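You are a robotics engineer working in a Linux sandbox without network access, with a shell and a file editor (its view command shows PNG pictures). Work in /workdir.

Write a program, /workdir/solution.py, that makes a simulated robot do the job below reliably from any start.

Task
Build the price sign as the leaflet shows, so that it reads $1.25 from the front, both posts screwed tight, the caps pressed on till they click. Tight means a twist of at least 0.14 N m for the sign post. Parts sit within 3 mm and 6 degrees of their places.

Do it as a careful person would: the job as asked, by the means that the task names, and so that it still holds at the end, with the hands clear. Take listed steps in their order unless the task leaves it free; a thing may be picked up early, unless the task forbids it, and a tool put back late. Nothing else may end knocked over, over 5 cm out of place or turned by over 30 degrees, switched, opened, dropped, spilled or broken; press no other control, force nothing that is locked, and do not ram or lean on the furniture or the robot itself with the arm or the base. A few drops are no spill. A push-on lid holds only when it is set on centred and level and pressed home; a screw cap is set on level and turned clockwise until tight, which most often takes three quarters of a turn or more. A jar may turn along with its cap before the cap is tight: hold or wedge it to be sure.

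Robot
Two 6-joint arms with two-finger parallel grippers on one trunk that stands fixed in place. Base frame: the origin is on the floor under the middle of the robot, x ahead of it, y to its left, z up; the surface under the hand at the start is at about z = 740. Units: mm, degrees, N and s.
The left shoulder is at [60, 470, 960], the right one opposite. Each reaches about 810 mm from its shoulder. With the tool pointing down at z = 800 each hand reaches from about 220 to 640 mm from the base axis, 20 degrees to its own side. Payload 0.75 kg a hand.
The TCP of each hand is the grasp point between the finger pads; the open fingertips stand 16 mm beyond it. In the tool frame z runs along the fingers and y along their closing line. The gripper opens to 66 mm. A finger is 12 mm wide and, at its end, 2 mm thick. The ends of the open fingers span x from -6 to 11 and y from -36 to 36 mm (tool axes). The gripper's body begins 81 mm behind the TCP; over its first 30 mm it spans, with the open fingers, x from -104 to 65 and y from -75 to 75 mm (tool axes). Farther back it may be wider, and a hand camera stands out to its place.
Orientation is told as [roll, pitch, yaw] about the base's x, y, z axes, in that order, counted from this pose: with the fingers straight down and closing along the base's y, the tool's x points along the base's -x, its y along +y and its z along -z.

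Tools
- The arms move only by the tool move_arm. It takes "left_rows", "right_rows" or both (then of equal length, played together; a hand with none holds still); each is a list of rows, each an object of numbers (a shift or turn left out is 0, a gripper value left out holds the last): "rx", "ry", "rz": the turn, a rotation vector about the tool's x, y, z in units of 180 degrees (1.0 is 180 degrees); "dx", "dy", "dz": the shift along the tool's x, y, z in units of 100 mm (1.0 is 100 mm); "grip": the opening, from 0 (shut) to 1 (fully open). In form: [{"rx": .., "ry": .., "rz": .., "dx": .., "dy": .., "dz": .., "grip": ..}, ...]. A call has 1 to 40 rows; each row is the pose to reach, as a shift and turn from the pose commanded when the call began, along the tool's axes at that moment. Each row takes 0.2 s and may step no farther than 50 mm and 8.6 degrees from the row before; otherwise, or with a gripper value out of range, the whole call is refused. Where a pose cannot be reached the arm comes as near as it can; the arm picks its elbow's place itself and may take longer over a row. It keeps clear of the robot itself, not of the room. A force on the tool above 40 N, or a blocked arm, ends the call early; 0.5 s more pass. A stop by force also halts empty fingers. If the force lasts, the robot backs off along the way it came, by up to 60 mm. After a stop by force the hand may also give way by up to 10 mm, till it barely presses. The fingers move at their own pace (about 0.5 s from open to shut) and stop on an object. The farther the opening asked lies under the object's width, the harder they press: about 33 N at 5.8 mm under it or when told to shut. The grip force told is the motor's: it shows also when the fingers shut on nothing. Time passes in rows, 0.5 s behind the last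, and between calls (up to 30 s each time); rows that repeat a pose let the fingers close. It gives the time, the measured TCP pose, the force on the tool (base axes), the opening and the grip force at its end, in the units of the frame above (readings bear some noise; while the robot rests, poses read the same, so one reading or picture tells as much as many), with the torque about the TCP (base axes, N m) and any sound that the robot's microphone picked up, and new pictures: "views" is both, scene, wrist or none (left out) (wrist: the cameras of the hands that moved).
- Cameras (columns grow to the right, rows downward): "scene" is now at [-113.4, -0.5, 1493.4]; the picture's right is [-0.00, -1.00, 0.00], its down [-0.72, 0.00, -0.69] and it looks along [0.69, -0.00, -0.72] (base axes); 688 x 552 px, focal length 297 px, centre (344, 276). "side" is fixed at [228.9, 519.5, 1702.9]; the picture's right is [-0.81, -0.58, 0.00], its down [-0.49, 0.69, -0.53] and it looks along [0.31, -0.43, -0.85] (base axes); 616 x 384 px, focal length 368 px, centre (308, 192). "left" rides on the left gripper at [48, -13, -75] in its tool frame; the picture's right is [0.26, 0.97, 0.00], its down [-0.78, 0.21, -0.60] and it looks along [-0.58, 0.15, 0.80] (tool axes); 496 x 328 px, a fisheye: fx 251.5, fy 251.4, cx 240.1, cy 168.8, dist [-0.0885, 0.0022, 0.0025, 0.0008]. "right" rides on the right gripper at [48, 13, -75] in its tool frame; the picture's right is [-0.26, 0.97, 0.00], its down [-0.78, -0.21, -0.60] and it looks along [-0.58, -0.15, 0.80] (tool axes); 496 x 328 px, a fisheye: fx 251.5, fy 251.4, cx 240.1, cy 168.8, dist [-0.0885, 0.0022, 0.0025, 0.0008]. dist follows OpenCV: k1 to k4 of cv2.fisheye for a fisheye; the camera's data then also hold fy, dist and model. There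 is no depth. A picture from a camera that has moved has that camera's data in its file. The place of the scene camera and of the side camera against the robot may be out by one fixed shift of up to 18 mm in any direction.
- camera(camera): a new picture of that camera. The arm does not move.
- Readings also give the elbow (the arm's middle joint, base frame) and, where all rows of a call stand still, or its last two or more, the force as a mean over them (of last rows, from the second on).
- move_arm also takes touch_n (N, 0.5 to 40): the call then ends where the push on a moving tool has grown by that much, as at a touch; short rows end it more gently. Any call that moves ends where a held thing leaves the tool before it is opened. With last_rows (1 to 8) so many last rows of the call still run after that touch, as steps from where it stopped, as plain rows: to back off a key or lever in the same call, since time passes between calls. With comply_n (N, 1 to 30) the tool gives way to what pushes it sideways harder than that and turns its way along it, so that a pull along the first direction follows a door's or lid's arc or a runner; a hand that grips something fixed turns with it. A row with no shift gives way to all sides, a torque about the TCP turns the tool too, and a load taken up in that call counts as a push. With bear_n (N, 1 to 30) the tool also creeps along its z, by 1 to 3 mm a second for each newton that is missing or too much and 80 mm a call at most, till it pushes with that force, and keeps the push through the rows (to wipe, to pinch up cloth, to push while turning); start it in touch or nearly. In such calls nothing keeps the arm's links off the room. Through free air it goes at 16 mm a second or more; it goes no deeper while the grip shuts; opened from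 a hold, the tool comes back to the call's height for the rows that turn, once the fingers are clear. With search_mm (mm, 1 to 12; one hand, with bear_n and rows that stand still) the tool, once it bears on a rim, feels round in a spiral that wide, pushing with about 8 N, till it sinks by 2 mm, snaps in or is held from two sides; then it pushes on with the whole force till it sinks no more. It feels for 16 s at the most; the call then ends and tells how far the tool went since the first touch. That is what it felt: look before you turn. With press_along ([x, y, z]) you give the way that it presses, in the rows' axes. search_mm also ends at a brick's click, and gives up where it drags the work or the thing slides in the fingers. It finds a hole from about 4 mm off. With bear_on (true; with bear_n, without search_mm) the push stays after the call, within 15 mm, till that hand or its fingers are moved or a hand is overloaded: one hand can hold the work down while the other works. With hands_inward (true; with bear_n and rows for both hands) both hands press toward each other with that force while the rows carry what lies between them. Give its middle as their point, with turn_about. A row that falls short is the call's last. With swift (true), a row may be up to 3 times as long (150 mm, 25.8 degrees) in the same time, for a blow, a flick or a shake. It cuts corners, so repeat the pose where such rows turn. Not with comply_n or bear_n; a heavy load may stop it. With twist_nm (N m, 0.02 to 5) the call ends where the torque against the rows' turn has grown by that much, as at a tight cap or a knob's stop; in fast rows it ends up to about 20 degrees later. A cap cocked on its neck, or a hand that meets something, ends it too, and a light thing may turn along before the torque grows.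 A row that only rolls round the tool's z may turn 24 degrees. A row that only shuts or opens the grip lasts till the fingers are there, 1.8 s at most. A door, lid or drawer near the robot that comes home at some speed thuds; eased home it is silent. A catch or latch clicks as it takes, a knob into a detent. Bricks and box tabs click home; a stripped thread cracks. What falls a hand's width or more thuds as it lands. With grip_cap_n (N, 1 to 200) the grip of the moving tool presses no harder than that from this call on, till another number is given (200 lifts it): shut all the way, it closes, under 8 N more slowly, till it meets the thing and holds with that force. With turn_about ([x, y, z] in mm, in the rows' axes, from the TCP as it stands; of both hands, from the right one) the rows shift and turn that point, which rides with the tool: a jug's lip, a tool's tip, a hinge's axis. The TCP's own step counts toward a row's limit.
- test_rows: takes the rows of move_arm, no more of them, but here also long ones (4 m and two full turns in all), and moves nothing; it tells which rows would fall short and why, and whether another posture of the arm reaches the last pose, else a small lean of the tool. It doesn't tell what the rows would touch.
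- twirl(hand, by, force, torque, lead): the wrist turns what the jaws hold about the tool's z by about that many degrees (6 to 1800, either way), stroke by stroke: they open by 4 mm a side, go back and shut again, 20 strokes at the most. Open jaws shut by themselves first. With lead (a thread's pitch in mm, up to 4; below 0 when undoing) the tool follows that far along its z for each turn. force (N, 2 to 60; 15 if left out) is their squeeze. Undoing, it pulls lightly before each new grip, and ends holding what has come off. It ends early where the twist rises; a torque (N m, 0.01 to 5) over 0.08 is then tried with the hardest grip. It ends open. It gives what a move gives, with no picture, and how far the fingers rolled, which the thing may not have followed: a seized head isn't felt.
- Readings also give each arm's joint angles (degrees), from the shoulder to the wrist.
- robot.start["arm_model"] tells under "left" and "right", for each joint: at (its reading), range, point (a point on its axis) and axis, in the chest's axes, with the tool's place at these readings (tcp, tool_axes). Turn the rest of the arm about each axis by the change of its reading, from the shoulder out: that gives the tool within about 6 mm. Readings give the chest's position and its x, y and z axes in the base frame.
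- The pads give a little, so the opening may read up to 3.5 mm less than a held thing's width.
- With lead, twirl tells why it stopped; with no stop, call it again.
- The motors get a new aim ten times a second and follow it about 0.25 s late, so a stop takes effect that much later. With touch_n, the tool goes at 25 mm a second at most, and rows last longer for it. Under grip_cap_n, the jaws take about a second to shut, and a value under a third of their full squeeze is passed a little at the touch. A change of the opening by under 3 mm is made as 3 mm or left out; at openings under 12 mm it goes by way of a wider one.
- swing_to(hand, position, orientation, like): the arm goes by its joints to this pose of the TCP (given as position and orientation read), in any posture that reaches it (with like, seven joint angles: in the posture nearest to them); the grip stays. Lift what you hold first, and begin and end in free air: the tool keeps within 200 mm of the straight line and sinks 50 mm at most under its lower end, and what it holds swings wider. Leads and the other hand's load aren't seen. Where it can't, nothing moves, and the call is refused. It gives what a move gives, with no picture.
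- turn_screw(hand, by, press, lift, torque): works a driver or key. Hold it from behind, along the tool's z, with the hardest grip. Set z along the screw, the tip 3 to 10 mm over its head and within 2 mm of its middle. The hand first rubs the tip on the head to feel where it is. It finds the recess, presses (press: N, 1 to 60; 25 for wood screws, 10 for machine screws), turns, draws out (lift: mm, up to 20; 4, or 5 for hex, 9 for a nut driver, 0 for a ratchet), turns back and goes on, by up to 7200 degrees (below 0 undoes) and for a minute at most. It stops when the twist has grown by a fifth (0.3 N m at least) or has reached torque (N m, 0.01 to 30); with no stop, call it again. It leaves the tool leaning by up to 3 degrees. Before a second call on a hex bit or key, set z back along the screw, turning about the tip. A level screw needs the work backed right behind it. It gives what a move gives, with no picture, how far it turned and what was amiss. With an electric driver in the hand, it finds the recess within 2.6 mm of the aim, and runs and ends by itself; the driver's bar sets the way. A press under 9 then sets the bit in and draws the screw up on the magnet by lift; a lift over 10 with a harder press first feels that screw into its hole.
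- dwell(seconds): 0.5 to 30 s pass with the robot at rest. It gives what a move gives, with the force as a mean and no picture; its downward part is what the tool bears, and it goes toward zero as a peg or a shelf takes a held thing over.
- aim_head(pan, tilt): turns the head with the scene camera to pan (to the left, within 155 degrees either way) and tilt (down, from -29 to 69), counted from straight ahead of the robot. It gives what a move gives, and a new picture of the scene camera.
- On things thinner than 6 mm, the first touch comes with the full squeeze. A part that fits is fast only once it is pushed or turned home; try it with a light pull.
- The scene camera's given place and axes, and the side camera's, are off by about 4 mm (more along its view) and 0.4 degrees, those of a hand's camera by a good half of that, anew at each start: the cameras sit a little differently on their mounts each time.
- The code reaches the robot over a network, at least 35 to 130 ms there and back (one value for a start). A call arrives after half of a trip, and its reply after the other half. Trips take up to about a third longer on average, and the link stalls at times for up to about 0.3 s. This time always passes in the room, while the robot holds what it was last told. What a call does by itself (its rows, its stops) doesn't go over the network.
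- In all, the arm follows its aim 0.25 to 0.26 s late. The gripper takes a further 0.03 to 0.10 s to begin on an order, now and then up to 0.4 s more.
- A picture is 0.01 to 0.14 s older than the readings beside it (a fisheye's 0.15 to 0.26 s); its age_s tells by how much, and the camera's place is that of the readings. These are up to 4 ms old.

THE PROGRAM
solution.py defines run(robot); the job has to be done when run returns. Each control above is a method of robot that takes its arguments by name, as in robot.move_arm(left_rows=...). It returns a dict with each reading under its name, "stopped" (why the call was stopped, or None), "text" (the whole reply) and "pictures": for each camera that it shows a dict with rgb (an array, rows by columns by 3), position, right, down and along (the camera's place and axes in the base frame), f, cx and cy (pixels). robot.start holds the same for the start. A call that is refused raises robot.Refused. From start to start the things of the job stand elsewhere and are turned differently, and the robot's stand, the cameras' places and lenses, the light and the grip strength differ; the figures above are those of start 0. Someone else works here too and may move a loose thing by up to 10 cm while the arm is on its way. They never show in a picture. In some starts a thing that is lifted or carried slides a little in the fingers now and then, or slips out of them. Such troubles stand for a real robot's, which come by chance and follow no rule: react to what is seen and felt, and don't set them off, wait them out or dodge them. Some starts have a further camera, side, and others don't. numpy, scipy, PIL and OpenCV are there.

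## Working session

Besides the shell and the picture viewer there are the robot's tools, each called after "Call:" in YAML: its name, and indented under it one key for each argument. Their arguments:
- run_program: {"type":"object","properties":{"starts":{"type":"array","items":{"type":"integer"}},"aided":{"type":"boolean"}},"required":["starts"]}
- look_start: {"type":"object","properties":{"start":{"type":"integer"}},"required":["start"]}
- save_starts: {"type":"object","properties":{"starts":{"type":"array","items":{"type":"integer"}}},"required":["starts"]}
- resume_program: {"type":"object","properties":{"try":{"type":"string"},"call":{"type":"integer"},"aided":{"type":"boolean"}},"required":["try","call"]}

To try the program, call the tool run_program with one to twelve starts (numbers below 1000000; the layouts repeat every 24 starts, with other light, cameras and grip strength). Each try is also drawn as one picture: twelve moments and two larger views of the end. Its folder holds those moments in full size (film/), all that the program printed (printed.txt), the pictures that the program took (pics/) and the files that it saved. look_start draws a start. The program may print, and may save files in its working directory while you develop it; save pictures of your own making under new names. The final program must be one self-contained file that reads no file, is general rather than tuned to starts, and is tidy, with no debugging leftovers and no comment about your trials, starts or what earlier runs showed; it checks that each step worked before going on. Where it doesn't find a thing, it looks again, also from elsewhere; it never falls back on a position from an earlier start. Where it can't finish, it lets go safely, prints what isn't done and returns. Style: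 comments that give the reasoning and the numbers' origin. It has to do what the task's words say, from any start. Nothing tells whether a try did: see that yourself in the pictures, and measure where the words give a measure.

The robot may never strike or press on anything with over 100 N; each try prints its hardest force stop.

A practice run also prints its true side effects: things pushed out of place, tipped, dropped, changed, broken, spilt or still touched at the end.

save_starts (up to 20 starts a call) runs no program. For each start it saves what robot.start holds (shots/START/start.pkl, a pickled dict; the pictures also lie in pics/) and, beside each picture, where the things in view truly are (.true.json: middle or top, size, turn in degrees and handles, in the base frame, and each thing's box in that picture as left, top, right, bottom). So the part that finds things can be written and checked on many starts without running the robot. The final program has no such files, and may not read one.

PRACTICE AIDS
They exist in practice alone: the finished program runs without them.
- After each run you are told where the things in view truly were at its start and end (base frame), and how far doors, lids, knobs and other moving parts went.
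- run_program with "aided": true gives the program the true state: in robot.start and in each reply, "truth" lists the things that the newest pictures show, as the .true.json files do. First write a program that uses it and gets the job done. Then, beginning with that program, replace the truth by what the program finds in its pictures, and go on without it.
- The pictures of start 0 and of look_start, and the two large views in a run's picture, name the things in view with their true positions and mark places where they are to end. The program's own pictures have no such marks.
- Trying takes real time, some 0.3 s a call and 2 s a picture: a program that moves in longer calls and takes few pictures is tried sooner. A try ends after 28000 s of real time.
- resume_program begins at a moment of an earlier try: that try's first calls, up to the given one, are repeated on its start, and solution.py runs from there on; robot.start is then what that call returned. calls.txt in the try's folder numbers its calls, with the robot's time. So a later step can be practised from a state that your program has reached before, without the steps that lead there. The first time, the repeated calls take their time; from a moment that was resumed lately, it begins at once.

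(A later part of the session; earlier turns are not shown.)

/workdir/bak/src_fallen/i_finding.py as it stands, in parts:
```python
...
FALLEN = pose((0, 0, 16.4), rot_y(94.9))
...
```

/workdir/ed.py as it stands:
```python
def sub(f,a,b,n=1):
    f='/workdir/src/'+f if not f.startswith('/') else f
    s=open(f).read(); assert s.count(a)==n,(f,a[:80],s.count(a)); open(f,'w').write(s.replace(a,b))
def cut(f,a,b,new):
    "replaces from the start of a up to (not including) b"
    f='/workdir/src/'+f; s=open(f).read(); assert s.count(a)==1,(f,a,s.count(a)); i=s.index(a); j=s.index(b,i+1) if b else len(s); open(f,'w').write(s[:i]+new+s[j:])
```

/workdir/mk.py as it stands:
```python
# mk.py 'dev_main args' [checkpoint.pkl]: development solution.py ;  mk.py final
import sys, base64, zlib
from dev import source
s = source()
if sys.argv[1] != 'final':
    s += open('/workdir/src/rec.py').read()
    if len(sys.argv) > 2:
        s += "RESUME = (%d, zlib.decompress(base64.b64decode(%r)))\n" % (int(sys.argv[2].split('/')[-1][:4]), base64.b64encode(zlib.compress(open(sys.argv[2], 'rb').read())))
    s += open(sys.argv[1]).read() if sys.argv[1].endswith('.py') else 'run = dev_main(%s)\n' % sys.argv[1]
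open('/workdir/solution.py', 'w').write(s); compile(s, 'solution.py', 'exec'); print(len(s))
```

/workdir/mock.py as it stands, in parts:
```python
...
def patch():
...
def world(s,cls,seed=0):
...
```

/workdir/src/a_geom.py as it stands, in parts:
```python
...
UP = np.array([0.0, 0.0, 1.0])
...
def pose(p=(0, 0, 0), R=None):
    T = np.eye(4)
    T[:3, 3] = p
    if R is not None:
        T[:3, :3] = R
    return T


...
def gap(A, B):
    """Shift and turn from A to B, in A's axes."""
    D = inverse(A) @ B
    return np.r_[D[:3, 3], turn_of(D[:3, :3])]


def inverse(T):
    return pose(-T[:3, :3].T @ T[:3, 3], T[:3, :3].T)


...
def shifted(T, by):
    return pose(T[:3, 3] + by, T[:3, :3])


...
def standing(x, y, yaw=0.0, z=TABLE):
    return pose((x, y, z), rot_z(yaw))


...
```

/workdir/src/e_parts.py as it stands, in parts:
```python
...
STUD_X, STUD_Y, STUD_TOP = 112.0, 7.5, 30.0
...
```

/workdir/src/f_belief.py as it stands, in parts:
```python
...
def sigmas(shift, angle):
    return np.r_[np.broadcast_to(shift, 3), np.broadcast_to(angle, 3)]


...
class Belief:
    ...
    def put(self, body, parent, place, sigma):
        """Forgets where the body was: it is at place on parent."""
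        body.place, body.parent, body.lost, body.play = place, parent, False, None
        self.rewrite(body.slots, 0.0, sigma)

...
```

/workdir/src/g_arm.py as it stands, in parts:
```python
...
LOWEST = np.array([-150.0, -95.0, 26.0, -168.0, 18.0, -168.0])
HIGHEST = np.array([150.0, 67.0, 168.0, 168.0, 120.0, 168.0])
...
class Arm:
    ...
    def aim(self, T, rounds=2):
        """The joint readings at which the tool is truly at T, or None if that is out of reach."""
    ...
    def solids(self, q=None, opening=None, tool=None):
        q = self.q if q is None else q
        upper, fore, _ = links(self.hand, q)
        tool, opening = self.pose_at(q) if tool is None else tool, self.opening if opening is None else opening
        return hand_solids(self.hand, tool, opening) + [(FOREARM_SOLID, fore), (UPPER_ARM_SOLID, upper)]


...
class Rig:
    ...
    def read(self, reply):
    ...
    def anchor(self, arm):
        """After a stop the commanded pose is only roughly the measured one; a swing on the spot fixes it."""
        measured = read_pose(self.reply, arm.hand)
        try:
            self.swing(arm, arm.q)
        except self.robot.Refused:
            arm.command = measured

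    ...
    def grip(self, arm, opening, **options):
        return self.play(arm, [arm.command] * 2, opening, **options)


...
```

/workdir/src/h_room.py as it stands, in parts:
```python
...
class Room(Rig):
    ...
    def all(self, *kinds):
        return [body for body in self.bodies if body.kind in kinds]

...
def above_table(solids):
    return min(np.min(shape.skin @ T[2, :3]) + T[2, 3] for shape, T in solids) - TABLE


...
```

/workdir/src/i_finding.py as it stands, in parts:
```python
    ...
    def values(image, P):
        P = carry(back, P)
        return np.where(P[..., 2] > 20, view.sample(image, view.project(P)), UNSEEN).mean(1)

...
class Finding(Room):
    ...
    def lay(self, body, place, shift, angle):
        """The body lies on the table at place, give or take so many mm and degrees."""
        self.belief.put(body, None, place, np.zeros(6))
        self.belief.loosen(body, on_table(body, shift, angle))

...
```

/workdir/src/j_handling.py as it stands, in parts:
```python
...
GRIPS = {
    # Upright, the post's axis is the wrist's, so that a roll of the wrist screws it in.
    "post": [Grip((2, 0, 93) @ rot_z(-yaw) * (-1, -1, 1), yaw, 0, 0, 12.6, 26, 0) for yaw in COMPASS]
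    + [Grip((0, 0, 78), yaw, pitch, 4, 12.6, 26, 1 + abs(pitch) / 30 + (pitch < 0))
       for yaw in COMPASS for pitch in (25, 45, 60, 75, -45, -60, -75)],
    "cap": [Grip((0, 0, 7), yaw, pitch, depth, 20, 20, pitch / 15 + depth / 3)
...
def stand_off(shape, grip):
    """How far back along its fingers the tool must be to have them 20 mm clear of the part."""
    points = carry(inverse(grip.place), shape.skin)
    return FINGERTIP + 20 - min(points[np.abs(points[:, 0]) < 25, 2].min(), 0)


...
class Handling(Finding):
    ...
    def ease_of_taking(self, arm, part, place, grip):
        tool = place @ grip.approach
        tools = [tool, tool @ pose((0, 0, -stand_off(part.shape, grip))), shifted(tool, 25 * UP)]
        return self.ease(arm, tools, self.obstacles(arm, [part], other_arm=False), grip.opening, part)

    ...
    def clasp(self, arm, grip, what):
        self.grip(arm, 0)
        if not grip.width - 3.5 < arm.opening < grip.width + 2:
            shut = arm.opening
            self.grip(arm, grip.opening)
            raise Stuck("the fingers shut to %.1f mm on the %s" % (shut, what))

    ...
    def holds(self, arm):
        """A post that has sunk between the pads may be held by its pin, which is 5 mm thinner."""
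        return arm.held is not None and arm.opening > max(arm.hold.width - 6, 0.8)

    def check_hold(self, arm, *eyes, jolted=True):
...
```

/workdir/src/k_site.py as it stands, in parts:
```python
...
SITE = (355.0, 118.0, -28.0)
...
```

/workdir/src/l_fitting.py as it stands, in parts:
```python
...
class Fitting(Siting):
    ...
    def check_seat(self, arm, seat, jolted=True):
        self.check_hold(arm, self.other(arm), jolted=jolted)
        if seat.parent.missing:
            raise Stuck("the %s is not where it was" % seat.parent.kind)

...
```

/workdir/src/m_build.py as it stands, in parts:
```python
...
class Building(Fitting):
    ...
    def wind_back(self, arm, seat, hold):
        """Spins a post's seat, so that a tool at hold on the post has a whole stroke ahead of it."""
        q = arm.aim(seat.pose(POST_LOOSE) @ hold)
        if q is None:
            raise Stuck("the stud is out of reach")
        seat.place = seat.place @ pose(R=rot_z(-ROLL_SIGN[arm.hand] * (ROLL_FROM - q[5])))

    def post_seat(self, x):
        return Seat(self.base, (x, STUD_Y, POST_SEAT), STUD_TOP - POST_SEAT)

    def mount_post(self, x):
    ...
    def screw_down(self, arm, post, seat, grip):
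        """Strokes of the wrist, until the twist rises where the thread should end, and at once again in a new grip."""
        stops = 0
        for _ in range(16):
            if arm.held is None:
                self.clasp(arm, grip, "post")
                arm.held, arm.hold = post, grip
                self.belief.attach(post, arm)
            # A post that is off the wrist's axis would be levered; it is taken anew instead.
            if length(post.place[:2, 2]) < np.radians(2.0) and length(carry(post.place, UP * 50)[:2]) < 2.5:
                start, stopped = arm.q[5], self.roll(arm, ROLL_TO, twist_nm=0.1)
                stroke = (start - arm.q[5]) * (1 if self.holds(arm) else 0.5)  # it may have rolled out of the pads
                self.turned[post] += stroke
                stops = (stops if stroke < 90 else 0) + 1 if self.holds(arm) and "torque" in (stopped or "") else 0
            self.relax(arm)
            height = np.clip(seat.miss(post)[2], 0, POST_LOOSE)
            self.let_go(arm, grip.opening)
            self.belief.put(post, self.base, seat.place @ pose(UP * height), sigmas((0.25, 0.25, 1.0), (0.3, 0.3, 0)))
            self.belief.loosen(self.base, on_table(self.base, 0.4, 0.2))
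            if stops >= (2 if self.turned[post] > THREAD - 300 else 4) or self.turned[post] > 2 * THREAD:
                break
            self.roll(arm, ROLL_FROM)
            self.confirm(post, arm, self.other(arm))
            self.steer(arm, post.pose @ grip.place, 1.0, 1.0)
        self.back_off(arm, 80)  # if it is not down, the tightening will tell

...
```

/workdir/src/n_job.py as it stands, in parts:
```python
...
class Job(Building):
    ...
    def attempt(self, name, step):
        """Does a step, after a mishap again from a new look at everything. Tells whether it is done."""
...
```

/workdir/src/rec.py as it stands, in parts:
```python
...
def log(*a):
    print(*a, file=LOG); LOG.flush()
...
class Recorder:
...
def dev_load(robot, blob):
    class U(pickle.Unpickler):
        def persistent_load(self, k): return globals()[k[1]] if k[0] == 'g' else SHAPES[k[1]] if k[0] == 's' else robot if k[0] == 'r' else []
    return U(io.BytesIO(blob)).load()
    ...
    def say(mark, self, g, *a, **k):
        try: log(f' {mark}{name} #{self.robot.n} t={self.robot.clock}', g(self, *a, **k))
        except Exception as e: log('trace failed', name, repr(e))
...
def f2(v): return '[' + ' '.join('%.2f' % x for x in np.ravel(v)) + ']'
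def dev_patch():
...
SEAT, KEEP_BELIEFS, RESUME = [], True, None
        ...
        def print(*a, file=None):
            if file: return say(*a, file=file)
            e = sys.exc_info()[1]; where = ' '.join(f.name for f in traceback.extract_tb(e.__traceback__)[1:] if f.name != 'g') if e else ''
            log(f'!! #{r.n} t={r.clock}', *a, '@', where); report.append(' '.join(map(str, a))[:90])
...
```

View /workdir/v/a.png

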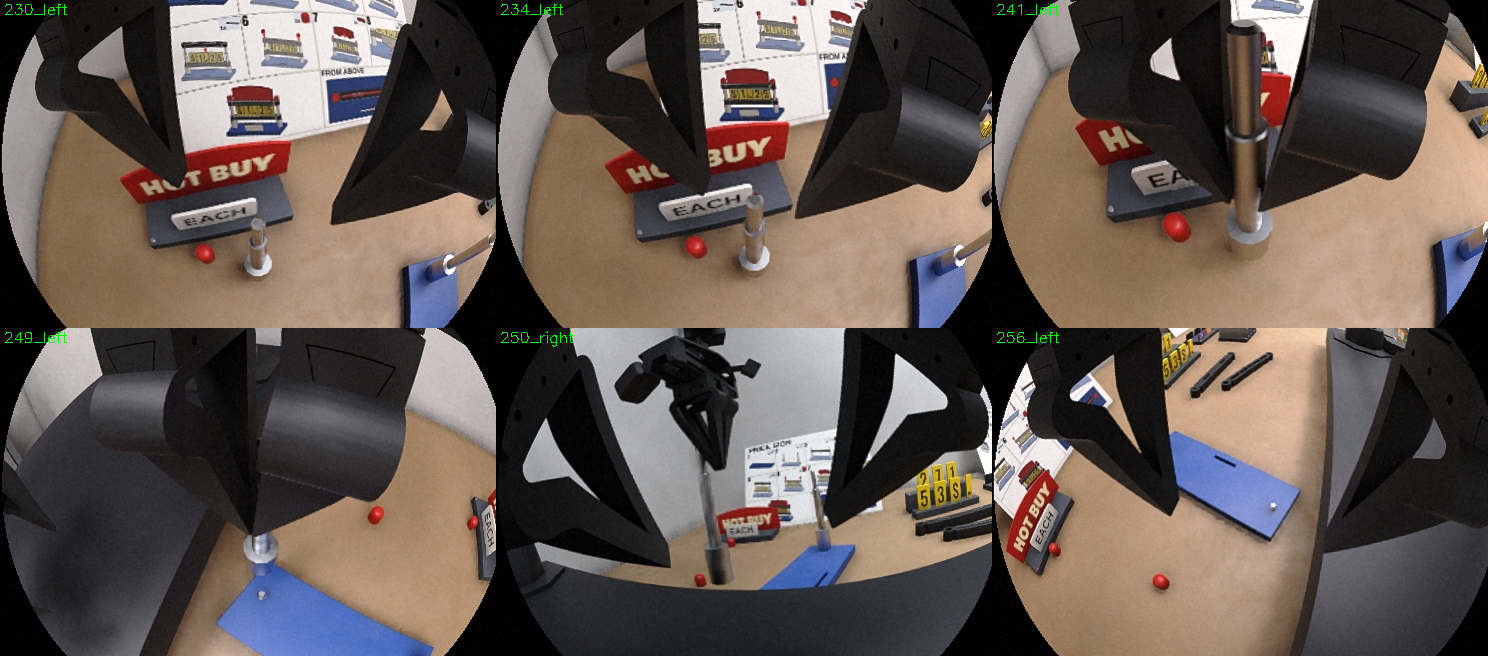

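```bash
cd /workdir && cat > /tmp/e2.py <<'EOF'
from ed import sub, cut
sub('j_handling.py', '''        """A post that has sunk between the pads may be held by its pin, which is 5 mm thinner."""
        return arm.held is not None and arm.opening > max(arm.hold.width - 6, 0.8)
''', '''        """Fingers that are not shut still have the part, if only by an end or a corner."""
        return arm.held is not None and arm.opening > 0.8
''')
sub('m_build.py', '''                stroke = (start - arm.q[5]) * (1 if self.holds(arm) else 0.5)  # it may have rolled out of the pads
                self.turned[post] += stroke
                stops = (stops if stroke < 90 else 0) + 1 if self.holds(arm) and "torque" in (stopped or "") else 0
''', '''                firm = arm.opening > grip.width - 6  # it may have rolled out of the pads
                stroke = (start - arm.q[5]) * (1 if firm else 0.5)
                self.turned[post] += stroke
                stops = (stops if stroke < 90 else 0) + 1 if firm and "torque" in (stopped or "") else 0
''')
EOF
PYTHONPATH=/workdir python /tmp/e2.py; grep -n "holds(" src/[a-z]_*.py; grep -h "held thing left" runs/02[1234]*/log.txt | grep '#' | cut -c1-200 | head -12; python mk.py "limit=900,tries=6,last='screwing on the left post'"
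```

```text
src/j_handling.py:278:    def holds(self, arm):
src/j_handling.py:283:        if not self.holds(arm):
src/n_job.py:52:            if arm.held is not None and not self.holds(arm):
  #53 t=79.2 move_arm left {} -> p[376.3, 152.0, 771.3] F[1.3, -2.0, 0.2] T[0.17, 0.15, -0.04] w0.0 | stopped in row 6 (left hand): the held thing left the tool; the commanded pose is now the measured
  #94 t=126.7 move_arm left {} -> p[578.3, 125.2, 778.7] F[2.6, -1.0, -0.3] T[0.17, 0.12, -0.04] w0.0 | stopped in row 5 (left hand): the held thing left the tool; the commanded pose is now the measur
  #114 t=150.3 move_arm left {} -> p[552.5, 134.0, 779.9] F[6.6, -4.6, -0.8] T[0.16, 0.08, -0.1] w0.0 | stopped in row 4 (left hand): the held thing left the tool; the commanded pose is now the measur
  #110 t=177.3 move_arm left {} -> p[394.3, 7.1, 776.7] F[-1.2, 0.8, 0.1] T[-0.06, 0.06, 0.05] w0.0 | stopped in row 3 (left hand): the held thing left the tool; the commanded pose is now the measured
  #109 t=172.3 move_arm left {} -> p[480.7, 43.9, 777.0] F[-1.3, 2.7, 0.7] T[-0.19, -0.04, 0.01] w0.0 | stopped in row 1 (left hand): the held thing left the tool; the commanded pose is now the measur
  #56 t=102.4 move_arm left {} -> p[329.0, 152.4, 772.9] F[0.1, -0.6, -0.4] T[-0.03, -0.07, -0.06] w0.0 | stopped in row 1 (left hand): the held thing left the tool; the commanded pose is now the meas
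  #414 t=658.2 move_arm left {} -> p[300.2, -18.6, 785.3] F[1.3, -4.7, 0.7] T[0.26, 0.09, -0.04] w0.0 | stopped in row 6 (left hand): the held thing left the tool; the commanded pose is now the measur
  #44 t=79.0 move_arm left {} -> p[280.5, 81.7, 771.3] F[-1.8, 2.7, -0.1] T[-0.17, -0.18, -0.06] w0.0 | stopped in row 5 (left hand): the held thing left the tool; the commanded pose is now the measur
  #88 t=132.3 move_arm left {} -> p[461.8, 60.9, 785.5] F[-0.9, 2.2, -0.4] T[-0.1, -0.13, -0.03] w0.0 | stopped in row 5 (left hand): the held thing left the tool; the commanded pose is now the measur
  #392 t=616.4 move_arm right {} -> p[390.1, -250.6, 832.3] F[1.8, 0.9, -0.1] T[-0.06, 0.25, -0.02] w0.0 | stopped in row 5 (right hand): the held thing left the tool; the commanded pose is now the me
!! #393 t=617.2 the tile rail: the right arm was stopped: stopped in row 5 (right hand): the held thing left the tool; the commanded pose is now the measured one @ hang_rail fetch_for fetch relocate s
  #39 t=67.0 move_arm left {} -> p[334.6, 162.8, 770.9] F[-0.5, -0.2, -1.4] T[0.02, -0.05, -0.04] w0.0 | stopped in row 5 (left hand): the held thing left the tool; the commanded pose is now the measu
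152994
```

Call:
run_program:
  starts: [133]

```text
start 133: the program ran to its end; ended at 479 s after 282 calls; force stops 1, the hardest at 40 N; side effects: none; picture: runs/026_start133/film.png
truly, at the start (base frame, mm): sign base middle [410.0, 70.0, 755.0], turned 80.0 degrees; tile rail middle [385.0, -264.0, 750.0], turned 73.0 degrees; five tile middle [588.0, -162.0, 780.0], turned -90.0 degrees; dollar tile middle [588.0, -266.0, 780.0], turned -90.0 degrees; point tile middle [588.0, -318.0, 780.0], turned -90.0 degrees; two tile middle [653.0, -188.0, 812.0], turned -90.0 degrees; one tile middle [653.0, -292.0, 812.0], turned -90.0 degrees; grooved rail middle [472.0, -224.0, 751.0], turned -94.0 degrees; red header card middle [660.0, 320.0, 786.0], turned -90.0 degrees; white foot card middle [616.0, 320.0, 767.0], turned -90.0 degrees; sign post middle [396.0, 251.0, 813.0], turned 71.0 degrees; sign post middle [552.0, 290.0, 813.0], turned 85.0 degrees; post cap middle [360.0, 302.0, 751.0], turned 114.0 degrees; post cap middle [583.0, 342.0, 751.0], turned 124.0 degrees; three tile middle [588.0, -214.0, 780.0], turned -90.0 degrees; seven tile middle [653.0, -240.0, 812.0], turned -90.0 degrees
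truly, at the end (base frame, mm): sign base middle [334.0, 115.0, 755.0], turned -31.0 degrees; tile rail middle [385.0, -264.0, 750.0], turned 73.0 degrees; five tile middle [588.0, -162.0, 780.0], turned -90.0 degrees; dollar tile middle [588.0, -266.0, 780.0], turned -90.0 degrees; point tile middle [588.0, -318.0, 780.0], turned -90.0 degrees; two tile middle [653.0, -188.0, 812.0], turned -90.0 degrees; one tile middle [653.0, -292.0, 812.0], turned -90.0 degrees; grooved rail middle [472.0, -224.0, 751.0], turned -94.0 degrees; red header card middle [660.0, 320.0, 786.0], turned -90.0 degrees; white foot card middle [616.0, 320.0, 767.0], turned -90.0 degrees; sign post middle [435.0, 65.0, 829.0], turned -138.0 degrees; sign post middle [242.0, 179.0, 829.0], turned -142.0 degrees; post cap middle [360.0, 302.0, 751.0], turned 114.0 degrees; post cap middle [583.0, 342.0, 751.0], turned 124.0 degrees; divider middle [513.0, -515.0, 773.0], turned 0.0 degrees; divider middle [513.0, -555.0, 773.0], turned 0.0 degrees
t=478.9
```

```bash
cd /workdir; cat lg.py | head -20; grep -n "^==\|^!!" runs/026_start133/log.txt
```

```text
# lg.py run start from [to] [-l looks] [-m moves] [-xREGEX drop] [-kREGEX keep]
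import sys,re,glob
a=[x for x in sys.argv[1:] if x[0]!='-']; o=[x for x in sys.argv[1:] if x[0]=='-']
on=False
for l in open(f'runs/{int(a[0]):03d}_start{a[1]}/log.txt'):
    l=l.rstrip()
    if l.startswith('=='):
        if on and (len(a)<4 or a[3] in l): break
        on=on or a[2] in l
    if not on: continue
    l=re.sub(r'stops so far: \d+(, the hardest at \d+ N)?( / )?','',l); l=re.sub(r'np\.float64|array|\'','',l); l=re.sub(r' +',' ',l).replace('; the commanded pose is now the measured one','').replace('( ','(').replace('[ ','[').replace(' ,',',')
    if re.match(r' #\d+ .* (\{\}|\{hand: \w+\}) .*\|\s*$',l) and '-m' not in o: continue
    if 'look #' in l and '-l' not in o: continue
    if re.match(r' [<>](relax|anchor)',l) and '-r' not in o: continue
    if any(x[1]=='x' and re.search(x[2:],l) for x in o): continue
    if any(x[1]=='k' for x in o) and not any(x[1]=='k' and re.search(x[2:],l) for x in o): continue
    print(l[:230])
1:== finding the parts #0 t=0 cpu=1
22:== bringing the base within reach #21 t=36.6 cpu=17
54:== screwing on the right post #108 t=169.1 cpu=33
119:== screwing on the left post #195 t=336.3 cpu=117
184:== finish #279 t=468.9
```

```bash
cd /workdir; python lg.py 26 133 "left post" -l -m | head -50 | cut -c1-200; grep -n "40 N" runs/026_start133/log.txt | head -2 | cut -c1-300
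```

```text
== screwing on the left post #195 t=336.3 cpu=117
 >take #195 t=336.3 (left, post, ([-1.73, 1., 93. ]), 330, 0, est [556.1 288. 812.8])
 look #198 l: base 0.76/83 d1.5, stand 0.99/352 d0.4, head 1.00/140 d0.4, foot 1.00/86 d0.1, post 0.91/50 d0.3, post 0.78/95 d0.2, cap 0.68/25 d0.2
 look #201 l: base 0.77/72 d0.4, stand 0.98/328 d0.4, head 1.00/114 d0.2, foot 1.00/75 d0.1, cap 0.88/24 d0.2, post 0.88/42 d0.1, post 0.85/112 d0.2
 <clasp #205 t=353.0 (post, 11.5, 33.1)
 look #208 l: stand 0.98/158 d0.5, head 1.00/34 d0.1, foot 1.00/36 d0.1, cap 0.83/36 d0.2, base 0.70/23 d0.1, post* 0.77/117 d1.4
 <take #208 t=355.9 (11.5, [-3.07 0.17 -1.37 -0.45 0.74 0.01])
 <watch #210 t=369.6 (([-137.22, -79.88, 138.76]), ([0.66, 0.39, -0.64]))
 look #212 l: base 1.00/104 d1.2, cap 0.89/9 d0.7, cap 1.00/10 d0.1, post* 0.65/120 d0.8
 look #213 r: base 0.90/95 d1.3, cap 1.00/15 d2.3, post 0.99/31 d0.9, post* 0.90/58 d1.1
 >enter #214 t=374.6 left post 13.8 5
 look #216 l: base 1.00/92 d0.3, post* 0.70/116 d0.2
 look #217 r: base 0.87/90 d0.1, cap 1.00/14 d0.4, post 0.96/28 d0.3, post* 0.96/49 d0.6
 check_hold #217 [3.00 0.42 18.07 -0.03 -0.44 -0.04] sd [0.26 0.24 0.31] F [0.9, -1.0, 3.4] w 11.5
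 slide #218 [-0.11 0.90 21.53 0.05 0.19 0.06] sd F [0.4, -1.2, -6.6] w 11.5
 look #220 l: base 1.00/96 d0.7, post* 0.74/108 d0.1
 look #221 r: base 0.87/85 d0.1, cap 1.00/12 d0.1, post 0.93/28 d0.2, post* 0.95/49 d0.2
 check_hold #221 [-0.45 0.89 21.91 -0.08 0.18 0.03] sd [0.24 0.21 0.28] F [0.1, -0.1, -5.8] w 11.5
 slide #222 [0.81 1.41 16.53 0.06 -0.23 0.00] sd F [0.0, -0.2, 3.1] w 11.5
 slide #223 [1.38 0.61 8.46 0.07 -0.24 0.09] sd F [1.6, -1.4, 2.3] w 11.5
 look #225 l: base 0.99/100 d0.2, post* 0.70/107 d0.6
 look #226 r: base 0.91/85 d0.4, cap 1.00/14 d0.2, post 0.96/27 d0.3, post* 0.97/30 d0.3
 check_hold #226 [1.47 0.41 8.57 -0.20 -0.59 -0.02] sd [0.25 0.24 0.30] F [0.1, -0.1, 2.7] w 11.5
 #228 t=389.8 move_arm left {twist_nm: 0.1} -> p[238.6, 165.5, 849.9] F[-1.3, 1.1, 0.5] T[0.25, -0.04, -0.01] w11.5 |
 <roll #228 t=389.8 (-164, (-163.7), None, ([245.81, 169.78, 850.53]), 11.5)
 <roll #231 t=395.6 (160, (159.9), None, ([246.24, 169.66, 850.93]), 38.5)
 look #233 l: base 0.84/300 d1.5, post 0.75/190 d0.6
 look #234 r: base 0.92/102 d0.4, cap 1.00/13 d0.2, post 0.95/28 d0.1, post 1.00/19 d0.3
 <clasp #237 t=401.4 (post, 11.5, 32.8)
 #238 t=406.6 move_arm left {twist_nm: 0.1} -> p[236.8, 168.9, 850.8] F[2.2, -3.9, 0.2] T[-0.06, 0.18, 0.1] w11.5 |
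 <roll #238 t=406.6 (-164, (-163.3), None, ([244.02, 173.21, 851.1 ]), 11.5)
 <roll #241 t=412.4 (160, (160.2), None, ([244.72, 173.62, 851.31]), 38.8)
 look #243 l: base 0.84/296 d0.9, post 0.78/187 d0.7
 look #244 r: base 0.89/103 d0.5, cap 1.00/11 d0.2, post 0.91/25 d0.2, post 0.96/25 d0.3
 <clasp #245 t=415.5 (post, 11.9, 33.0)
 #246 t=420.8 move_arm left {twist_nm: 0.1} -> p[237.0, 169.8, 850.6] F[-0.4, 2.4, -0.4] T[-0.13, 0.12, 0.06] w11.9 |
 <roll #246 t=420.8 (-164, (-163.4), None, ([244.27, 174.06, 850.99]), 11.9)
 <roll #249 t=426.7 (160, (159.9), None, ([244.95, 173.85, 851.29]), 38.8)
 look #251 l: base 0.85/304 d1.1, post 0.75/188 d0.6
 look #252 r: base 0.91/101 d0.4, cap 1.00/11 d0.2, post 0.95/24 d0.1, post 1.00/21 d0.2
 <clasp #254 t=431.4 (post, 11.5, 32.9)
 #255 t=436.2 move_arm left {twist_nm: 0.1} -> p[236.5, 172.4, 848.9] F[0.8, -1.3, 0.2] T[0.07, 0.05, 0.07] w11.5 |
 <roll #255 t=436.2 (-164, (-163.4), None, ([243.57, 176.67, 849.26]), 11.5)
 <roll #258 t=442.0 (160, (159.9), None, ([243.45, 177.37, 849.5 ]), 38.5)
 look #260 l: base 0.87/295 d2.1, post 0.82/191 d1.2
 look #261 r: base 0.91/100 d0.9, cap 1.00/10 d0.1, post 0.95/26 d0.1, post 0.96/26 d0.4
 <clasp #264 t=447.1 (post, 11.5, 32.8)
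 #265 t=452.1 move_arm left {twist_nm: 0.1} -> p[240.0, 173.7, 846.7] F[1.2, 0.0, 4.1] T[-0.04, -0.01, -0.16] w11.5 | stopped in row 12 (left hand): the torque grew by the amount asked
 <roll #266 t=452.9 (-164, (-65.5), stopped in row 12 (left hand): the torque grew by the amount asked, ([247.2, 177.15, 847.07]), 11.5)
 <roll #269 t=458.1 (160, (160.1), None, ([247.7, 178.65, 847.4 ]), 38.5)
27:  #30 t=54.5 move_arm left {} -> p[429.8, 171.1, 771.0] F[6.5, -6.3, -2.8] T[-0.11, 0.02, -0.14] w7.3 | stopped in row 5 (left hand): the force on the tool passed its limit at 40 N (the readings are from after the stop); the commanded pose is now the measured one
```

```bash
cd /workdir; ls runs/026_start133/ck; cat > /tmp/ex.py <<'EOF'
def run(robot):
    dev_patch(); r = Recorder(robot, 212, 1400); say = print
    R = dev_load(r, RESUME[1])
    for a in R.arms.values(): a.q = None
    R.read(robot.start); say('opening', R.left.opening, robot.start['left_grasp_force'], robot.start['text'][-300:])
    for a in R.arms.values(): R.anchor(a)
    R.lay(R.base, standing(350, 118, -17), 6.0, 2.0)
    post = [p for p in R.all('post') if p.parent is None][0]; grip = GRIPS['post'][0]
    R.belief.put(post, R.left, inverse(grip.place), sigmas(1.0, 1.0)); R.left.held, R.left.hold = post, grip
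    R.chosen['post', -STUD_X] = post
    seat = R.post_seat(-STUD_X); R.wind_back(R.left, seat, inverse(post.place))
    log('== sunk')
    try:
        R.check_seat(R.left, seat); say('place', f2(gap(pose(), post.place @ grip.place)))
    except Stuck as e: say('first', e)
    say(R.attempt('left post', lambda: R.mount_post(-STUD_X)), r.clock)
EOF
python mk.py /tmp/ex.py runs/026_start133/ck/0195*.pkl
```

```text
0000_finding_the_parts.pkl
0021_bringing_the_base_within_reach.pkl
0108_screwing_on_the_right_post.pkl
0195_screwing_on_the_left_post.pkl
514505
```

Call:
resume_program:
  try: "025_start133"
  call: 212

```text
start 133: the program ran to its end; ended at 670 s after 152 calls; force stops 2, the hardest at 40 N; side effects: sign post is still touched; picture: runs/027_start133/film.png
truly, at the start (base frame, mm): sign base middle [410.0, 70.0, 755.0], turned 80.0 degrees; tile rail middle [385.0, -264.0, 750.0], turned 73.0 degrees; five tile middle [588.0, -162.0, 780.0], turned -90.0 degrees; dollar tile middle [588.0, -266.0, 780.0], turned -90.0 degrees; point tile middle [588.0, -318.0, 780.0], turned -90.0 degrees; two tile middle [653.0, -188.0, 812.0], turned -90.0 degrees; one tile middle [653.0, -292.0, 812.0], turned -90.0 degrees; grooved rail middle [472.0, -224.0, 751.0], turned -94.0 degrees; red header card middle [660.0, 320.0, 786.0], turned -90.0 degrees; white foot card middle [616.0, 320.0, 767.0], turned -90.0 degrees; sign post middle [396.0, 251.0, 813.0], turned 71.0 degrees; sign post middle [552.0, 290.0, 813.0], turned 85.0 degrees; post cap middle [360.0, 302.0, 751.0], turned 114.0 degrees; post cap middle [583.0, 342.0, 751.0], turned 124.0 degrees; three tile middle [588.0, -214.0, 780.0], turned -90.0 degrees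; seven tile middle [653.0, -240.0, 812.0], turned -90.0 degrees
truly, at the end (base frame, mm): sign base middle [341.0, 131.0, 770.0], turned -12.0 degrees; tile rail middle [385.0, -264.0, 750.0], turned 73.0 degrees; five tile middle [588.0, -162.0, 780.0], turned -90.0 degrees; dollar tile middle [588.0, -266.0, 780.0], turned -90.0 degrees; point tile middle [588.0, -318.0, 780.0], turned -90.0 degrees; two tile middle [653.0, -188.0, 812.0], turned -90.0 degrees; one tile middle [653.0, -292.0, 812.0], turned -90.0 degrees; grooved rail middle [472.0, -224.0, 751.0], turned -94.0 degrees; red header card middle [660.0, 320.0, 786.0], turned -90.0 degrees; white foot card middle [616.0, 320.0, 767.0], turned -90.0 degrees; sign post middle [443.0, 117.0, 856.0], turned -176.0 degrees; sign post middle [356.0, 518.0, 750.0], turned -5.0 degrees; post cap middle [360.0, 302.0, 751.0], turned 114.0 degrees; post cap middle [583.0, 342.0, 751.0], turned 124.0 degrees; price sign leaflet middle [813.0, 144.0, 873.0], turned -89.0 degrees; three tile middle [588.0, -214.0, 780.0], turned -90.0 degrees
opening 0.3 32.9 , 32.6, 0.0, 87.4, -59.7, 57.8, 105.1]
right_elbow: [18.0, -263.0, 1180.8]
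left joints allow a turn about the tool's z of: [330.0, -10.0]
chest position: [0.1, 0.2, 960.1]
chest axes: [[1.0, 0.0, 0.0], [0.0, 1.0, 0.0], [0.0, 0.0, 1.0]]
head pan, tilt: [0.0, 48.1]
stops so far: 1, the hardest at 40 N
first the post has slipped out
left post: the post has slipped out
left post: the post is not found
left post: the post is not found
left post: the post is not where it was
left post: the left arm was stopped: stopped in row 5 (left hand): the force on the tool passed its limit at 40 N (the readings are from after the stop); the commanded pose is now the measured one
left post: the post is not where it was
False 670.4
```

```bash
cd /workdir; cat > /tmp/sl.py <<'EOF'
import glob,re
for f in sorted(glob.glob('runs/02[0-4]_*/log.txt')):
    L=open(f).read().split('\n'); last=None; clasp=None
    for i,l in enumerate(L):
        if '>take' in l: last=l
        if '<clasp' in l: clasp=l
        if (('held thing left' in l and not l.startswith('!!')) or ('slipped out' in l)) and clasp and 'stud' not in clasp:
            print(f[5:17], re.sub(r' +',' ',last)[7:95],'|',clasp[8:40],'|',re.sub(r' +',' ',l)[:140])
EOF
python /tmp/sl.py; grep -h "thud" runs/0*/log.txt | cut -c1-200 | head
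```

```text
022_start87/ #400 t=633.1 ('left', 'tile rail', array([ 0., 0., 11.]), 0, 15, 'est [298.7 -19.4 750.2 | #413 t=655.9 ('tile rail', 21.0, |  #414 t=658.2 move_arm left {} -> p[300.2, -18.6, 785.3] F[1.3, -4.7, 0.7] T[0.26, 0.09, -0.04] w0.0 | stopped in row 6 (left hand): the hel
022_start87/ #400 t=633.1 ('left', 'tile rail', array([ 0., 0., 11.]), 0, 15, 'est [298.7 -19.4 750.2 | #413 t=655.9 ('tile rail', 21.0, | !! #415 t=658.9 the tile rail: the tile rail has slipped out @ hang_rail fetch_for fetch take check_hold
023_start109 #378 t=595.9 ('right', 'tile rail', array([ 0., 0., 11.]), 0, 0, 'est [ 390.5 -268.3 749 | #388 t=610.8 ('tile rail', 21.4, |  #392 t=616.4 move_arm right {} -> p[390.1, -250.6, 832.3] F[1.8, 0.9, -0.1] T[-0.06, 0.25, -0.02] w0.0 | stopped in row 5 (right hand): the
  #860 t=1219.7 move_arm left {} -> p[341.3, 132.7, 961.8] F[-0.6, 2.0, -2.6] T[-0.16, 0.02, -0.16] w21.8 | heard: thud
  #222 t=405.1 move_arm left {} -> p[236.5, 285.7, 989.6] F[0.8, 0.0, 3.8] T[0.25, 0.13, 0.02] w65.8 | heard: thud
```

```bash
cd /workdir; mkdir -p bak/src027 && cp src/[a-z]_*.py bak/src027/; diff -u bak/src024 bak/src_fallen > /tmp/fallen.diff; cd src && patch -p2 --merge < /tmp/fallen.diff; grep -n "<<<<<<<\|>>>>>>>" *.py; cd ..; sed -n 1,75p mock.py
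```

```text
# offline kinematic mock: python mock.py 'code using R' layouts...
from dev import *; exec(source()); from lay import things; import traceback
KINDS = {'sign base': 'base', 'sign post': 'post', 'post cap': 'cap', 'tile rail': 'tile rail', 'grooved rail': 'grooved rail'}
class Mock:
    class Refused(Exception): pass
    def __init__(s):
        s.cmd={h:forward(h,REST[h]+sag(h,REST[h])) for h in HANDS}; s.q={h:REST[h].copy() for h in HANDS}; s.w={h:66. for h in HANDS}; s.clock=0; s.n=0; s.strain={h:0 for h in HANDS}; s.start=s.reply()
    def reply(s):
        r=dict(clock=s.clock,stopped=None,text='',pictures={})
        for h in HANDS:
            T=forward(h,s.q[h]); r[h+'_position']=T[:3,3]; r[h+'_orientation']=Rotation.from_matrix(T[:3,:3]@DOWN).as_euler('xyz',degrees=True); r[h+'_joint angles']=np.insert(s.q[h],2,0); r[h+'_grip_width']=s.w[h]; r[h+'_contact_force']=np.zeros(3); r[h+'_torque']=UP*.3
        return r
    def move_arm(s,**k):
        s.n+=1
        for h in HANDS:
            rows=k.get(h+'_rows')
            if rows:
                assert len(rows)<=40; prev=pose(); s.clock+=.2*len(rows)+.6
                for w in rows:
                    T=nudge(np.array([w[k] for k in("dx","dy","dz","rx","ry","rz")])*sigmas(100.,180.)); g=gap(prev,T); prev=T
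                    assert length(g[:3])<=50 and (length(g[3:])<=8.6 or length(g[:5])<.01 and abs(g[5])<=24),g
                    if 'grip' in w: s.w[h]=w['grip']*66
                s.cmd[h]=s.cmd[h]@T
        return s.reply()
    def dwell(s,seconds): s.n+=1; s.clock+=seconds+.4; return s.reply()
def patch():
    f0=Rig.follow
    def follow(self,arm,path,*a,**k):
        assert all(q is not None for q in path)
        self.robot.q[arm.hand]=np.array(path[-1]); out=f0(self,arm,path,*a,**k)
        if k.get('push') is not None and abs(k['push'][2])>10: self.clicks+=1
        return 'torque' if 'twist_nm' in k else out
    Rig.follow=follow
    def look(self,*arms):
        self.call('dwell',seconds=.5)
        for b in self.all('post'):
            if b.parent is self.base: b.place=b.place.copy(); b.place[2,3]=POST_SEAT
        return {b:1. for b in self.bodies}
    Finding.look=look
    def clasp(self,arm,grip,what): self.grip(arm,grip.width); V and print('   %s takes %s yaw %d pitch %d at %s t=%d'%(arm.hand,what,grip.yaw,grip.pitch,grip.point,self.robot.clock)); LOG.append(what[:2]+what[-1]+':'+arm.hand[0]+str(grip.pitch)+('/%d'%gap(grip.place,grip.approach)[3].round() if 'card' in what else ''))
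    Handling.clasp=clasp
    r0=Building.roll
    def roll(self,arm,to,**k):
        r0(self,arm,to,**k); self.robot.q[arm.hand][5]=to; self.read(self.robot.reply()); return 'torque' if k else None
    Building.roll=roll
V=False; LOG=[]
def world(s,cls,seed=0):
    R=cls(Mock()); rng=np.random.default_rng(seed+s)
    for a in R.arms.values():
        a.command=R.robot.cmd[a.hand]
        if seed: a.errors[:]=rng.normal(size=len(ARM_SIGMAS))*ARM_SIGMAS; a.refresh()
    for t in things(s):
        x,y,_=t['centre']; n=t['name']
        if n in KINDS: R.add(KINDS[n],standing(x,y,t['yaw']),np.zeros(6))
        if n=='five tile':
            rack=R.add('rack',standing(588,y-78,-90),np.zeros(6))
            for (k,p),sign in zip(CONTENTS['rack'],'53$.271'): R.tiles[sign]=R.add(k,pose(p),np.zeros(6),rack)
        if n=='red header card':
            st=R.add('stand',standing(638,y,-90),np.zeros(6)); R.add('header card',pose((0,22,4.5)),np.zeros(6),st); R.add('foot card',pose((0,-22,4.5)),np.zeros(6),st)
    for b in R.bodies: b.checked=True
    R.base=R.all('base')[0]
    return R
if __name__=='__main__':
    patch(); V='-v' in sys.argv; cls=Job if 'Job' in globals() else Building; seed=int(next((a[2:] for a in sys.argv if a.startswith('-s')),0))
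    for s in [int(a) for a in sys.argv[1:] if a[0]!='-'] or range(24):
        R=world(s,cls,seed); t=time.process_time(); LOG.clear(); err=''
        try:
            for name,step in list(R.steps())[1:]: step()
            R.finish()
        except Stuck as e: err='STUCK '+name+': '+str(e)+' '+' '.join(f.name for f in traceback.extract_tb(e.__traceback__)[2:])
        print(s,'cpu %.0f'%(time.process_time()-t),'t=%d'%R.robot.clock,' '.join(LOG),err,flush=True)bash: patch: command not found
```

```bash
cd /workdir; which diff3 git; for f in b_shapes c_view e_parts f_belief i_finding j_handling m_build; do diff3 -m src/$f.py bak/src024/$f.py bak/src_fallen/$f.py > /tmp/m.py; cp /tmp/m.py src/$f.py; done; grep -n -A12 "<<<<<<<" src/*.py | cut -c1-200
```

```text
/bin/diff3
src/i_finding.py:19:<<<<<<< src/i_finding.py
src/i_finding.py-20-    return {BLUE: blue, RED: red, YELLOW: yellow, DARK: grey * (1 - blue) * (1 - red)}
src/i_finding.py-21-||||||| bak/src024/i_finding.py
src/i_finding.py-22-    return {BLUE: blue, RED: red, YELLOW: yellow, WHITE: ramp(b, 0.2, 0.4) * (1 - blue), DARK: grey * (1 - blue) * (1 - red)}
src/i_finding.py-23-=======
src/i_finding.py-24-    # Unlike the walls and the table's glare, which are as grey, a fallen post is narrow.
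src/i_finding.py-25-    silver = ramp(cv2.morphologyEx(b - r, cv2.MORPH_TOPHAT, np.ones((27, 27))), 0.1, 0.22) * ramp(r, -0.5, -0.25)
src/i_finding.py-26-    return {BLUE: blue, RED: red, YELLOW: yellow, DARK: grey * (1 - blue) * (1 - red), CHROME: silver * (1 - blue)}
src/i_finding.py-27->>>>>>> bak/src_fallen/i_finding.py
src/i_finding.py-28-
src/i_finding.py-29-
src/i_finding.py-30-def covered(view, camera, small, large):
src/i_finding.py-31-    """The pixels on which these solids are seen, with a margin."""
--
src/i_finding.py:142:<<<<<<< bak/src024/i_finding.py
src/i_finding.py-143-            "cap": (RED,), "header card": (RED, WHITE, DARK), "foot card": (WHITE, DARK), "post": ()}
src/i_finding.py-144-=======
src/i_finding.py-145-            "cap": (RED,), "header card": (RED, DARK), "foot card": (DARK,), "post": ()}
src/i_finding.py-146->>>>>>> bak/src_fallen/i_finding.py
src/i_finding.py-147-# Slots that tell the base's front from its back, and the tile rail from the grooved one: points in the
src/i_finding.py-148-# slots, and the steps from there to points that are plain on either.
src/i_finding.py-149-MARKS = {"base": ([(x, FOOT_SLOT_Y, BASE_TOP - 1) for x in range(-14, 15, 4)], [(0, -2 * FOOT_SLOT_Y, 0)]),
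src/i_finding.py-150-         "tile rail": ([(x, 0, 19) for x in (-86, -80, -74, -4, 4, 74, 80, 86)], [(0, -7.5, 1), (0, 7.5, 1)])}
src/i_finding.py-151-
src/i_finding.py-152-
src/i_finding.py-153-def in_sight(view, camera, points, hiders):
src/i_finding.py-154-    """The pixels of points in the room, and which of them the picture shows."""which: no git in (/usr/local/sbin:/usr/local/bin:/usr/sbin:/usr/bin:/sbin:/bin)
```

```bash
cd /workdir; python - <<'EOF'
import re
s=open('src/i_finding.py').read()
s=re.sub(r'<<<<<<<.*?=======\n(.*?)>>>>>>>[^\n]*\n',r'\1',s,flags=re.S)
open('src/i_finding.py','w').write(s)
EOF
diff src/i_finding.py bak/src_fallen/i_finding.py; cat > /tmp/d1.py <<'EOF'
exec(open('mock.py').read().split("if __name__")[0])
patch(); R=world(3,Job,0); R.base.place=standing(*SITE)
post=R.all('post')[0]; R.bodies=[b for b in R.bodies if b is post or b.kind not in('post','cap')]
for xy in ((400,300),(500,250),(330,450)):
  for yaw in range(0,360,45):
    post.place=standing(*xy,yaw)@FALLEN; out=[]
    for g in GRIPS['post'][-8:]:
        arm=R.left; tool=post.pose@g.approach
        tools=[tool, tool @ pose((0, 0, -stand_off(post.shape, g))), shifted(tool, 25 * UP)]
        qs=[arm.aim(T,1) for T in tools]
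        if min(map(reserve,qs))<0: 
            q=min(qs,key=reserve); out.append('reach' if q is None else 'q%d'%np.minimum(q-LOWEST,HIGHEST-q).argmin()); continue
        so=arm.solids(qs[0],g.opening,tool); e=R.ease_of_taking(arm,post,post.pose,g)
        out.append('OK' if e is not None else 'f%.1f/p%.0f'%(above_table(so[:2]),above_table(so[2:])))
    print(xy,yaw,out)
EOF
OMP_NUM_THREADS=1 python /tmp/d1.py 2>&1 | cut -c1-200 || true; cp /tmp/d1.py t102.py; OMP_NUM_THREADS=1 python t102.py | cut -c1-200
```

```text
(400, 300) 0 ['reach', 'q1', 'f2.5/p44', 'OK', 'reach', 'f0.9/p30', 'f1.0/p46', 'OK']
(400, 300) 45 ['f3.4/p-8', 'OK', 'OK', 'OK', 'f1.1/p13', 'f0.9/p30', 'f1.0/p46', 'OK']
(400, 300) 90 ['f3.4/p-8', 'OK', 'OK', 'OK', 'f1.1/p13', 'f0.9/p30', 'f1.0/p46', 'OK']
(400, 300) 135 ['f3.4/p-8', 'OK', 'q4', 'q4', 'q5', 'q5', 'q4', 'q4']
(400, 300) 180 ['f3.4/p-8', 'f2.8/p18', 'f2.5/p44', 'q4', 'q5', 'f0.9/p30', 'f1.0/p46', 'q4']
(400, 300) 225 ['f3.4/p-8', 'f2.8/p18', 'OK', 'OK', 'f1.1/p13', 'f0.9/p30', 'f1.0/p46', 'OK']
(400, 300) 270 ['f3.4/p-8', 'f2.8/p18', 'OK', 'OK', 'f1.1/p13', 'f0.9/p30', 'f1.0/p46', 'OK']
(400, 300) 315 ['reach', 'q1', 'OK', 'OK', 'reach', 'q1', 'q5', 'q5']
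(500, 250) 0 ['reach', 'reach', 'reach', 'reach', 'reach', 'reach', 'reach', 'reach']
(500, 250) 45 ['reach', 'q1', 'f2.5/p44', 'f2.5/p69', 'reach', 'q1', 'f1.0/p46', 'OK']
(500, 250) 90 ['f3.4/p-8', 'OK', 'OK', 'OK', 'f1.1/p13', 'f0.9/p30', 'f1.0/p46', 'OK']
(500, 250) 135 ['f3.4/p-8', 'OK', 'q4', 'OK', 'f1.1/p13', 'f0.9/p30', 'q4', 'OK']
(500, 250) 180 ['f3.4/p-8', 'OK', 'OK', 'OK', 'f1.1/p13', 'f0.9/p30', 'f1.0/p46', 'OK']
(500, 250) 225 ['f3.4/p-8', 'f2.8/p18', 'OK', 'OK', 'f1.1/p13', 'f0.9/p30', 'f1.0/p46', 'OK']
(500, 250) 270 ['reach', 'reach', 'q1', 'OK', 'reach', 'reach', 'q1', 'OK']
(500, 250) 315 ['reach', 'reach', 'reach', 'reach', 'reach', 'reach', 'reach', 'reach']
(330, 450) 0 ['f3.4/p-8', 'OK', 'OK', 'OK', 'q5', 'q5', 'q5', 'q5']
(330, 450) 45 ['f3.4/p-8', 'f2.8/p18', 'f2.5/p44', 'OK', 'f1.1/p13', 'f0.9/p30', 'f1.0/p46', 'OK']
(330, 450) 90 ['f3.4/p-8', 'f2.8/p18', 'f2.5/p44', 'f2.5/p69', 'f1.1/p13', 'f0.9/p30', 'f1.0/p46', 'OK']
(330, 450) 135 ['f3.4/p-8', 'f2.8/p18', 'f2.5/p44', 'f2.5/p69', 'q5', 'q5', 'f1.0/p46', 'OK']
(330, 450) 180 ['q2', 'q2', 'q2', 'q4', 'q2', 'q2', 'q5', 'q4']
(330, 450) 225 ['f3.4/p-8', 'f2.8/p18', 'f2.5/p44', 'f2.5/p69', 'q5', 'q5', 'f1.0/p46', 'OK']
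(330, 450) 270 ['f3.4/p-8', 'OK', 'OK', 'OK', 'f1.1/p13', 'f0.9/p30', 'f1.0/p46', 'OK']
(330, 450) 315 ['f3.4/p-8', 'OK', 'OK', 'OK', 'f1.1/p13', 'f0.9/p30', 'f1.0/p46', 'OK']
(400, 300) 0 ['reach', 'q1', 'f2.5/p44', 'OK', 'reach', 'f0.9/p30', 'f1.0/p46', 'OK']
(400, 300) 45 ['f3.4/p-8', 'OK', 'OK', 'OK', 'f1.1/p13', 'f0.9/p30', 'f1.0/p46', 'OK']
(400, 300) 90 ['f3.4/p-8', 'OK', 'OK', 'OK', 'f1.1/p13', 'f0.9/p30', 'f1.0/p46', 'OK']
(400, 300) 135 ['f3.4/p-8', 'OK', 'q4', 'q4', 'q5', 'q5', 'q4', 'q4']
(400, 300) 180 ['f3.4/p-8', 'f2.8/p18', 'f2.5/p44', 'q4', 'q5', 'f0.9/p30', 'f1.0/p46', 'q4']
(400, 300) 225 ['f3.4/p-8', 'f2.8/p18', 'OK', 'OK', 'f1.1/p13', 'f0.9/p30', 'f1.0/p46', 'OK']
(400, 300) 270 ['f3.4/p-8', 'f2.8/p18', 'OK', 'OK', 'f1.1/p13', 'f0.9/p30', 'f1.0/p46', 'OK']
(400, 300) 315 ['reach', 'q1', 'OK', 'OK', 'reach', 'q1', 'q5', 'q5']
(500, 250) 0 ['reach', 'reach', 'reach', 'reach', 'reach', 'reach', 'reach', 'reach']
(500, 250) 45 ['reach', 'q1', 'f2.5/p44', 'f2.5/p69', 'reach', 'q1', 'f1.0/p46', 'OK']
(500, 250) 90 ['f3.4/p-8', 'OK', 'OK', 'OK', 'f1.1/p13', 'f0.9/p30', 'f1.0/p46', 'OK']
(500, 250) 135 ['f3.4/p-8', 'OK', 'q4', 'OK', 'f1.1/p13', 'f0.9/p30', 'q4', 'OK']
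(500, 250) 180 ['f3.4/p-8', 'OK', 'OK', 'OK', 'f1.1/p13', 'f0.9/p30', 'f1.0/p46', 'OK']
(500, 250) 225 ['f3.4/p-8', 'f2.8/p18', 'OK', 'OK', 'f1.1/p13', 'f0.9/p30', 'f1.0/p46', 'OK']
(500, 250) 270 ['reach', 'reach', 'q1', 'OK', 'reach', 'reach', 'q1', 'OK']
(500, 250) 315 ['reach', 'reach', 'reach', 'reach', 'reach', 'reach', 'reach', 'reach']
(330, 450) 0 ['f3.4/p-8', 'OK', 'OK', 'OK', 'q5', 'q5', 'q5', 'q5']
(330, 450) 45 ['f3.4/p-8', 'f2.8/p18', 'f2.5/p44', 'OK', 'f1.1/p13', 'f0.9/p30', 'f1.0/p46', 'OK']
(330, 450) 90 ['f3.4/p-8', 'f2.8/p18', 'f2.5/p44', 'f2.5/p69', 'f1.1/p13', 'f0.9/p30', 'f1.0/p46', 'OK']
(330, 450) 135 ['f3.4/p-8', 'f2.8/p18', 'f2.5/p44', 'f2.5/p69', 'q5', 'q5', 'f1.0/p46', 'OK']
(330, 450) 180 ['q2', 'q2', 'q2', 'q4', 'q2', 'q2', 'q5', 'q4']
(330, 450) 225 ['f3.4/p-8', 'f2.8/p18', 'f2.5/p44', 'f2.5/p69', 'q5', 'q5', 'f1.0/p46', 'OK']
(330, 450) 270 ['f3.4/p-8', 'OK', 'OK', 'OK', 'f1.1/p13', 'f0.9/p30', 'f1.0/p46', 'OK']
(330, 450) 315 ['f3.4/p-8', 'OK', 'OK', 'OK', 'f1.1/p13', 'f0.9/p30', 'f1.0/p46', 'OK']
```

```bash
cd /workdir; python - <<'EOF'
import cv2,numpy as np
P='runs/025_start133/pics/'
a=cv2.imread(P+'250_right.png')[::-1,::-1][70:270,150:290]
b=cv2.imread(P+'249_left.png')[::-1,::-1][90:290,190:330]
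f=lambda im: cv2.resize((255*(im/255.)**0.55).astype(np.uint8),None,fx=4,fy=4,interpolation=cv2.INTER_CUBIC)
cv2.imwrite('v/a.png',np.hstack([f(a),f(b)]))
EOF
```

```text
(no output)
```

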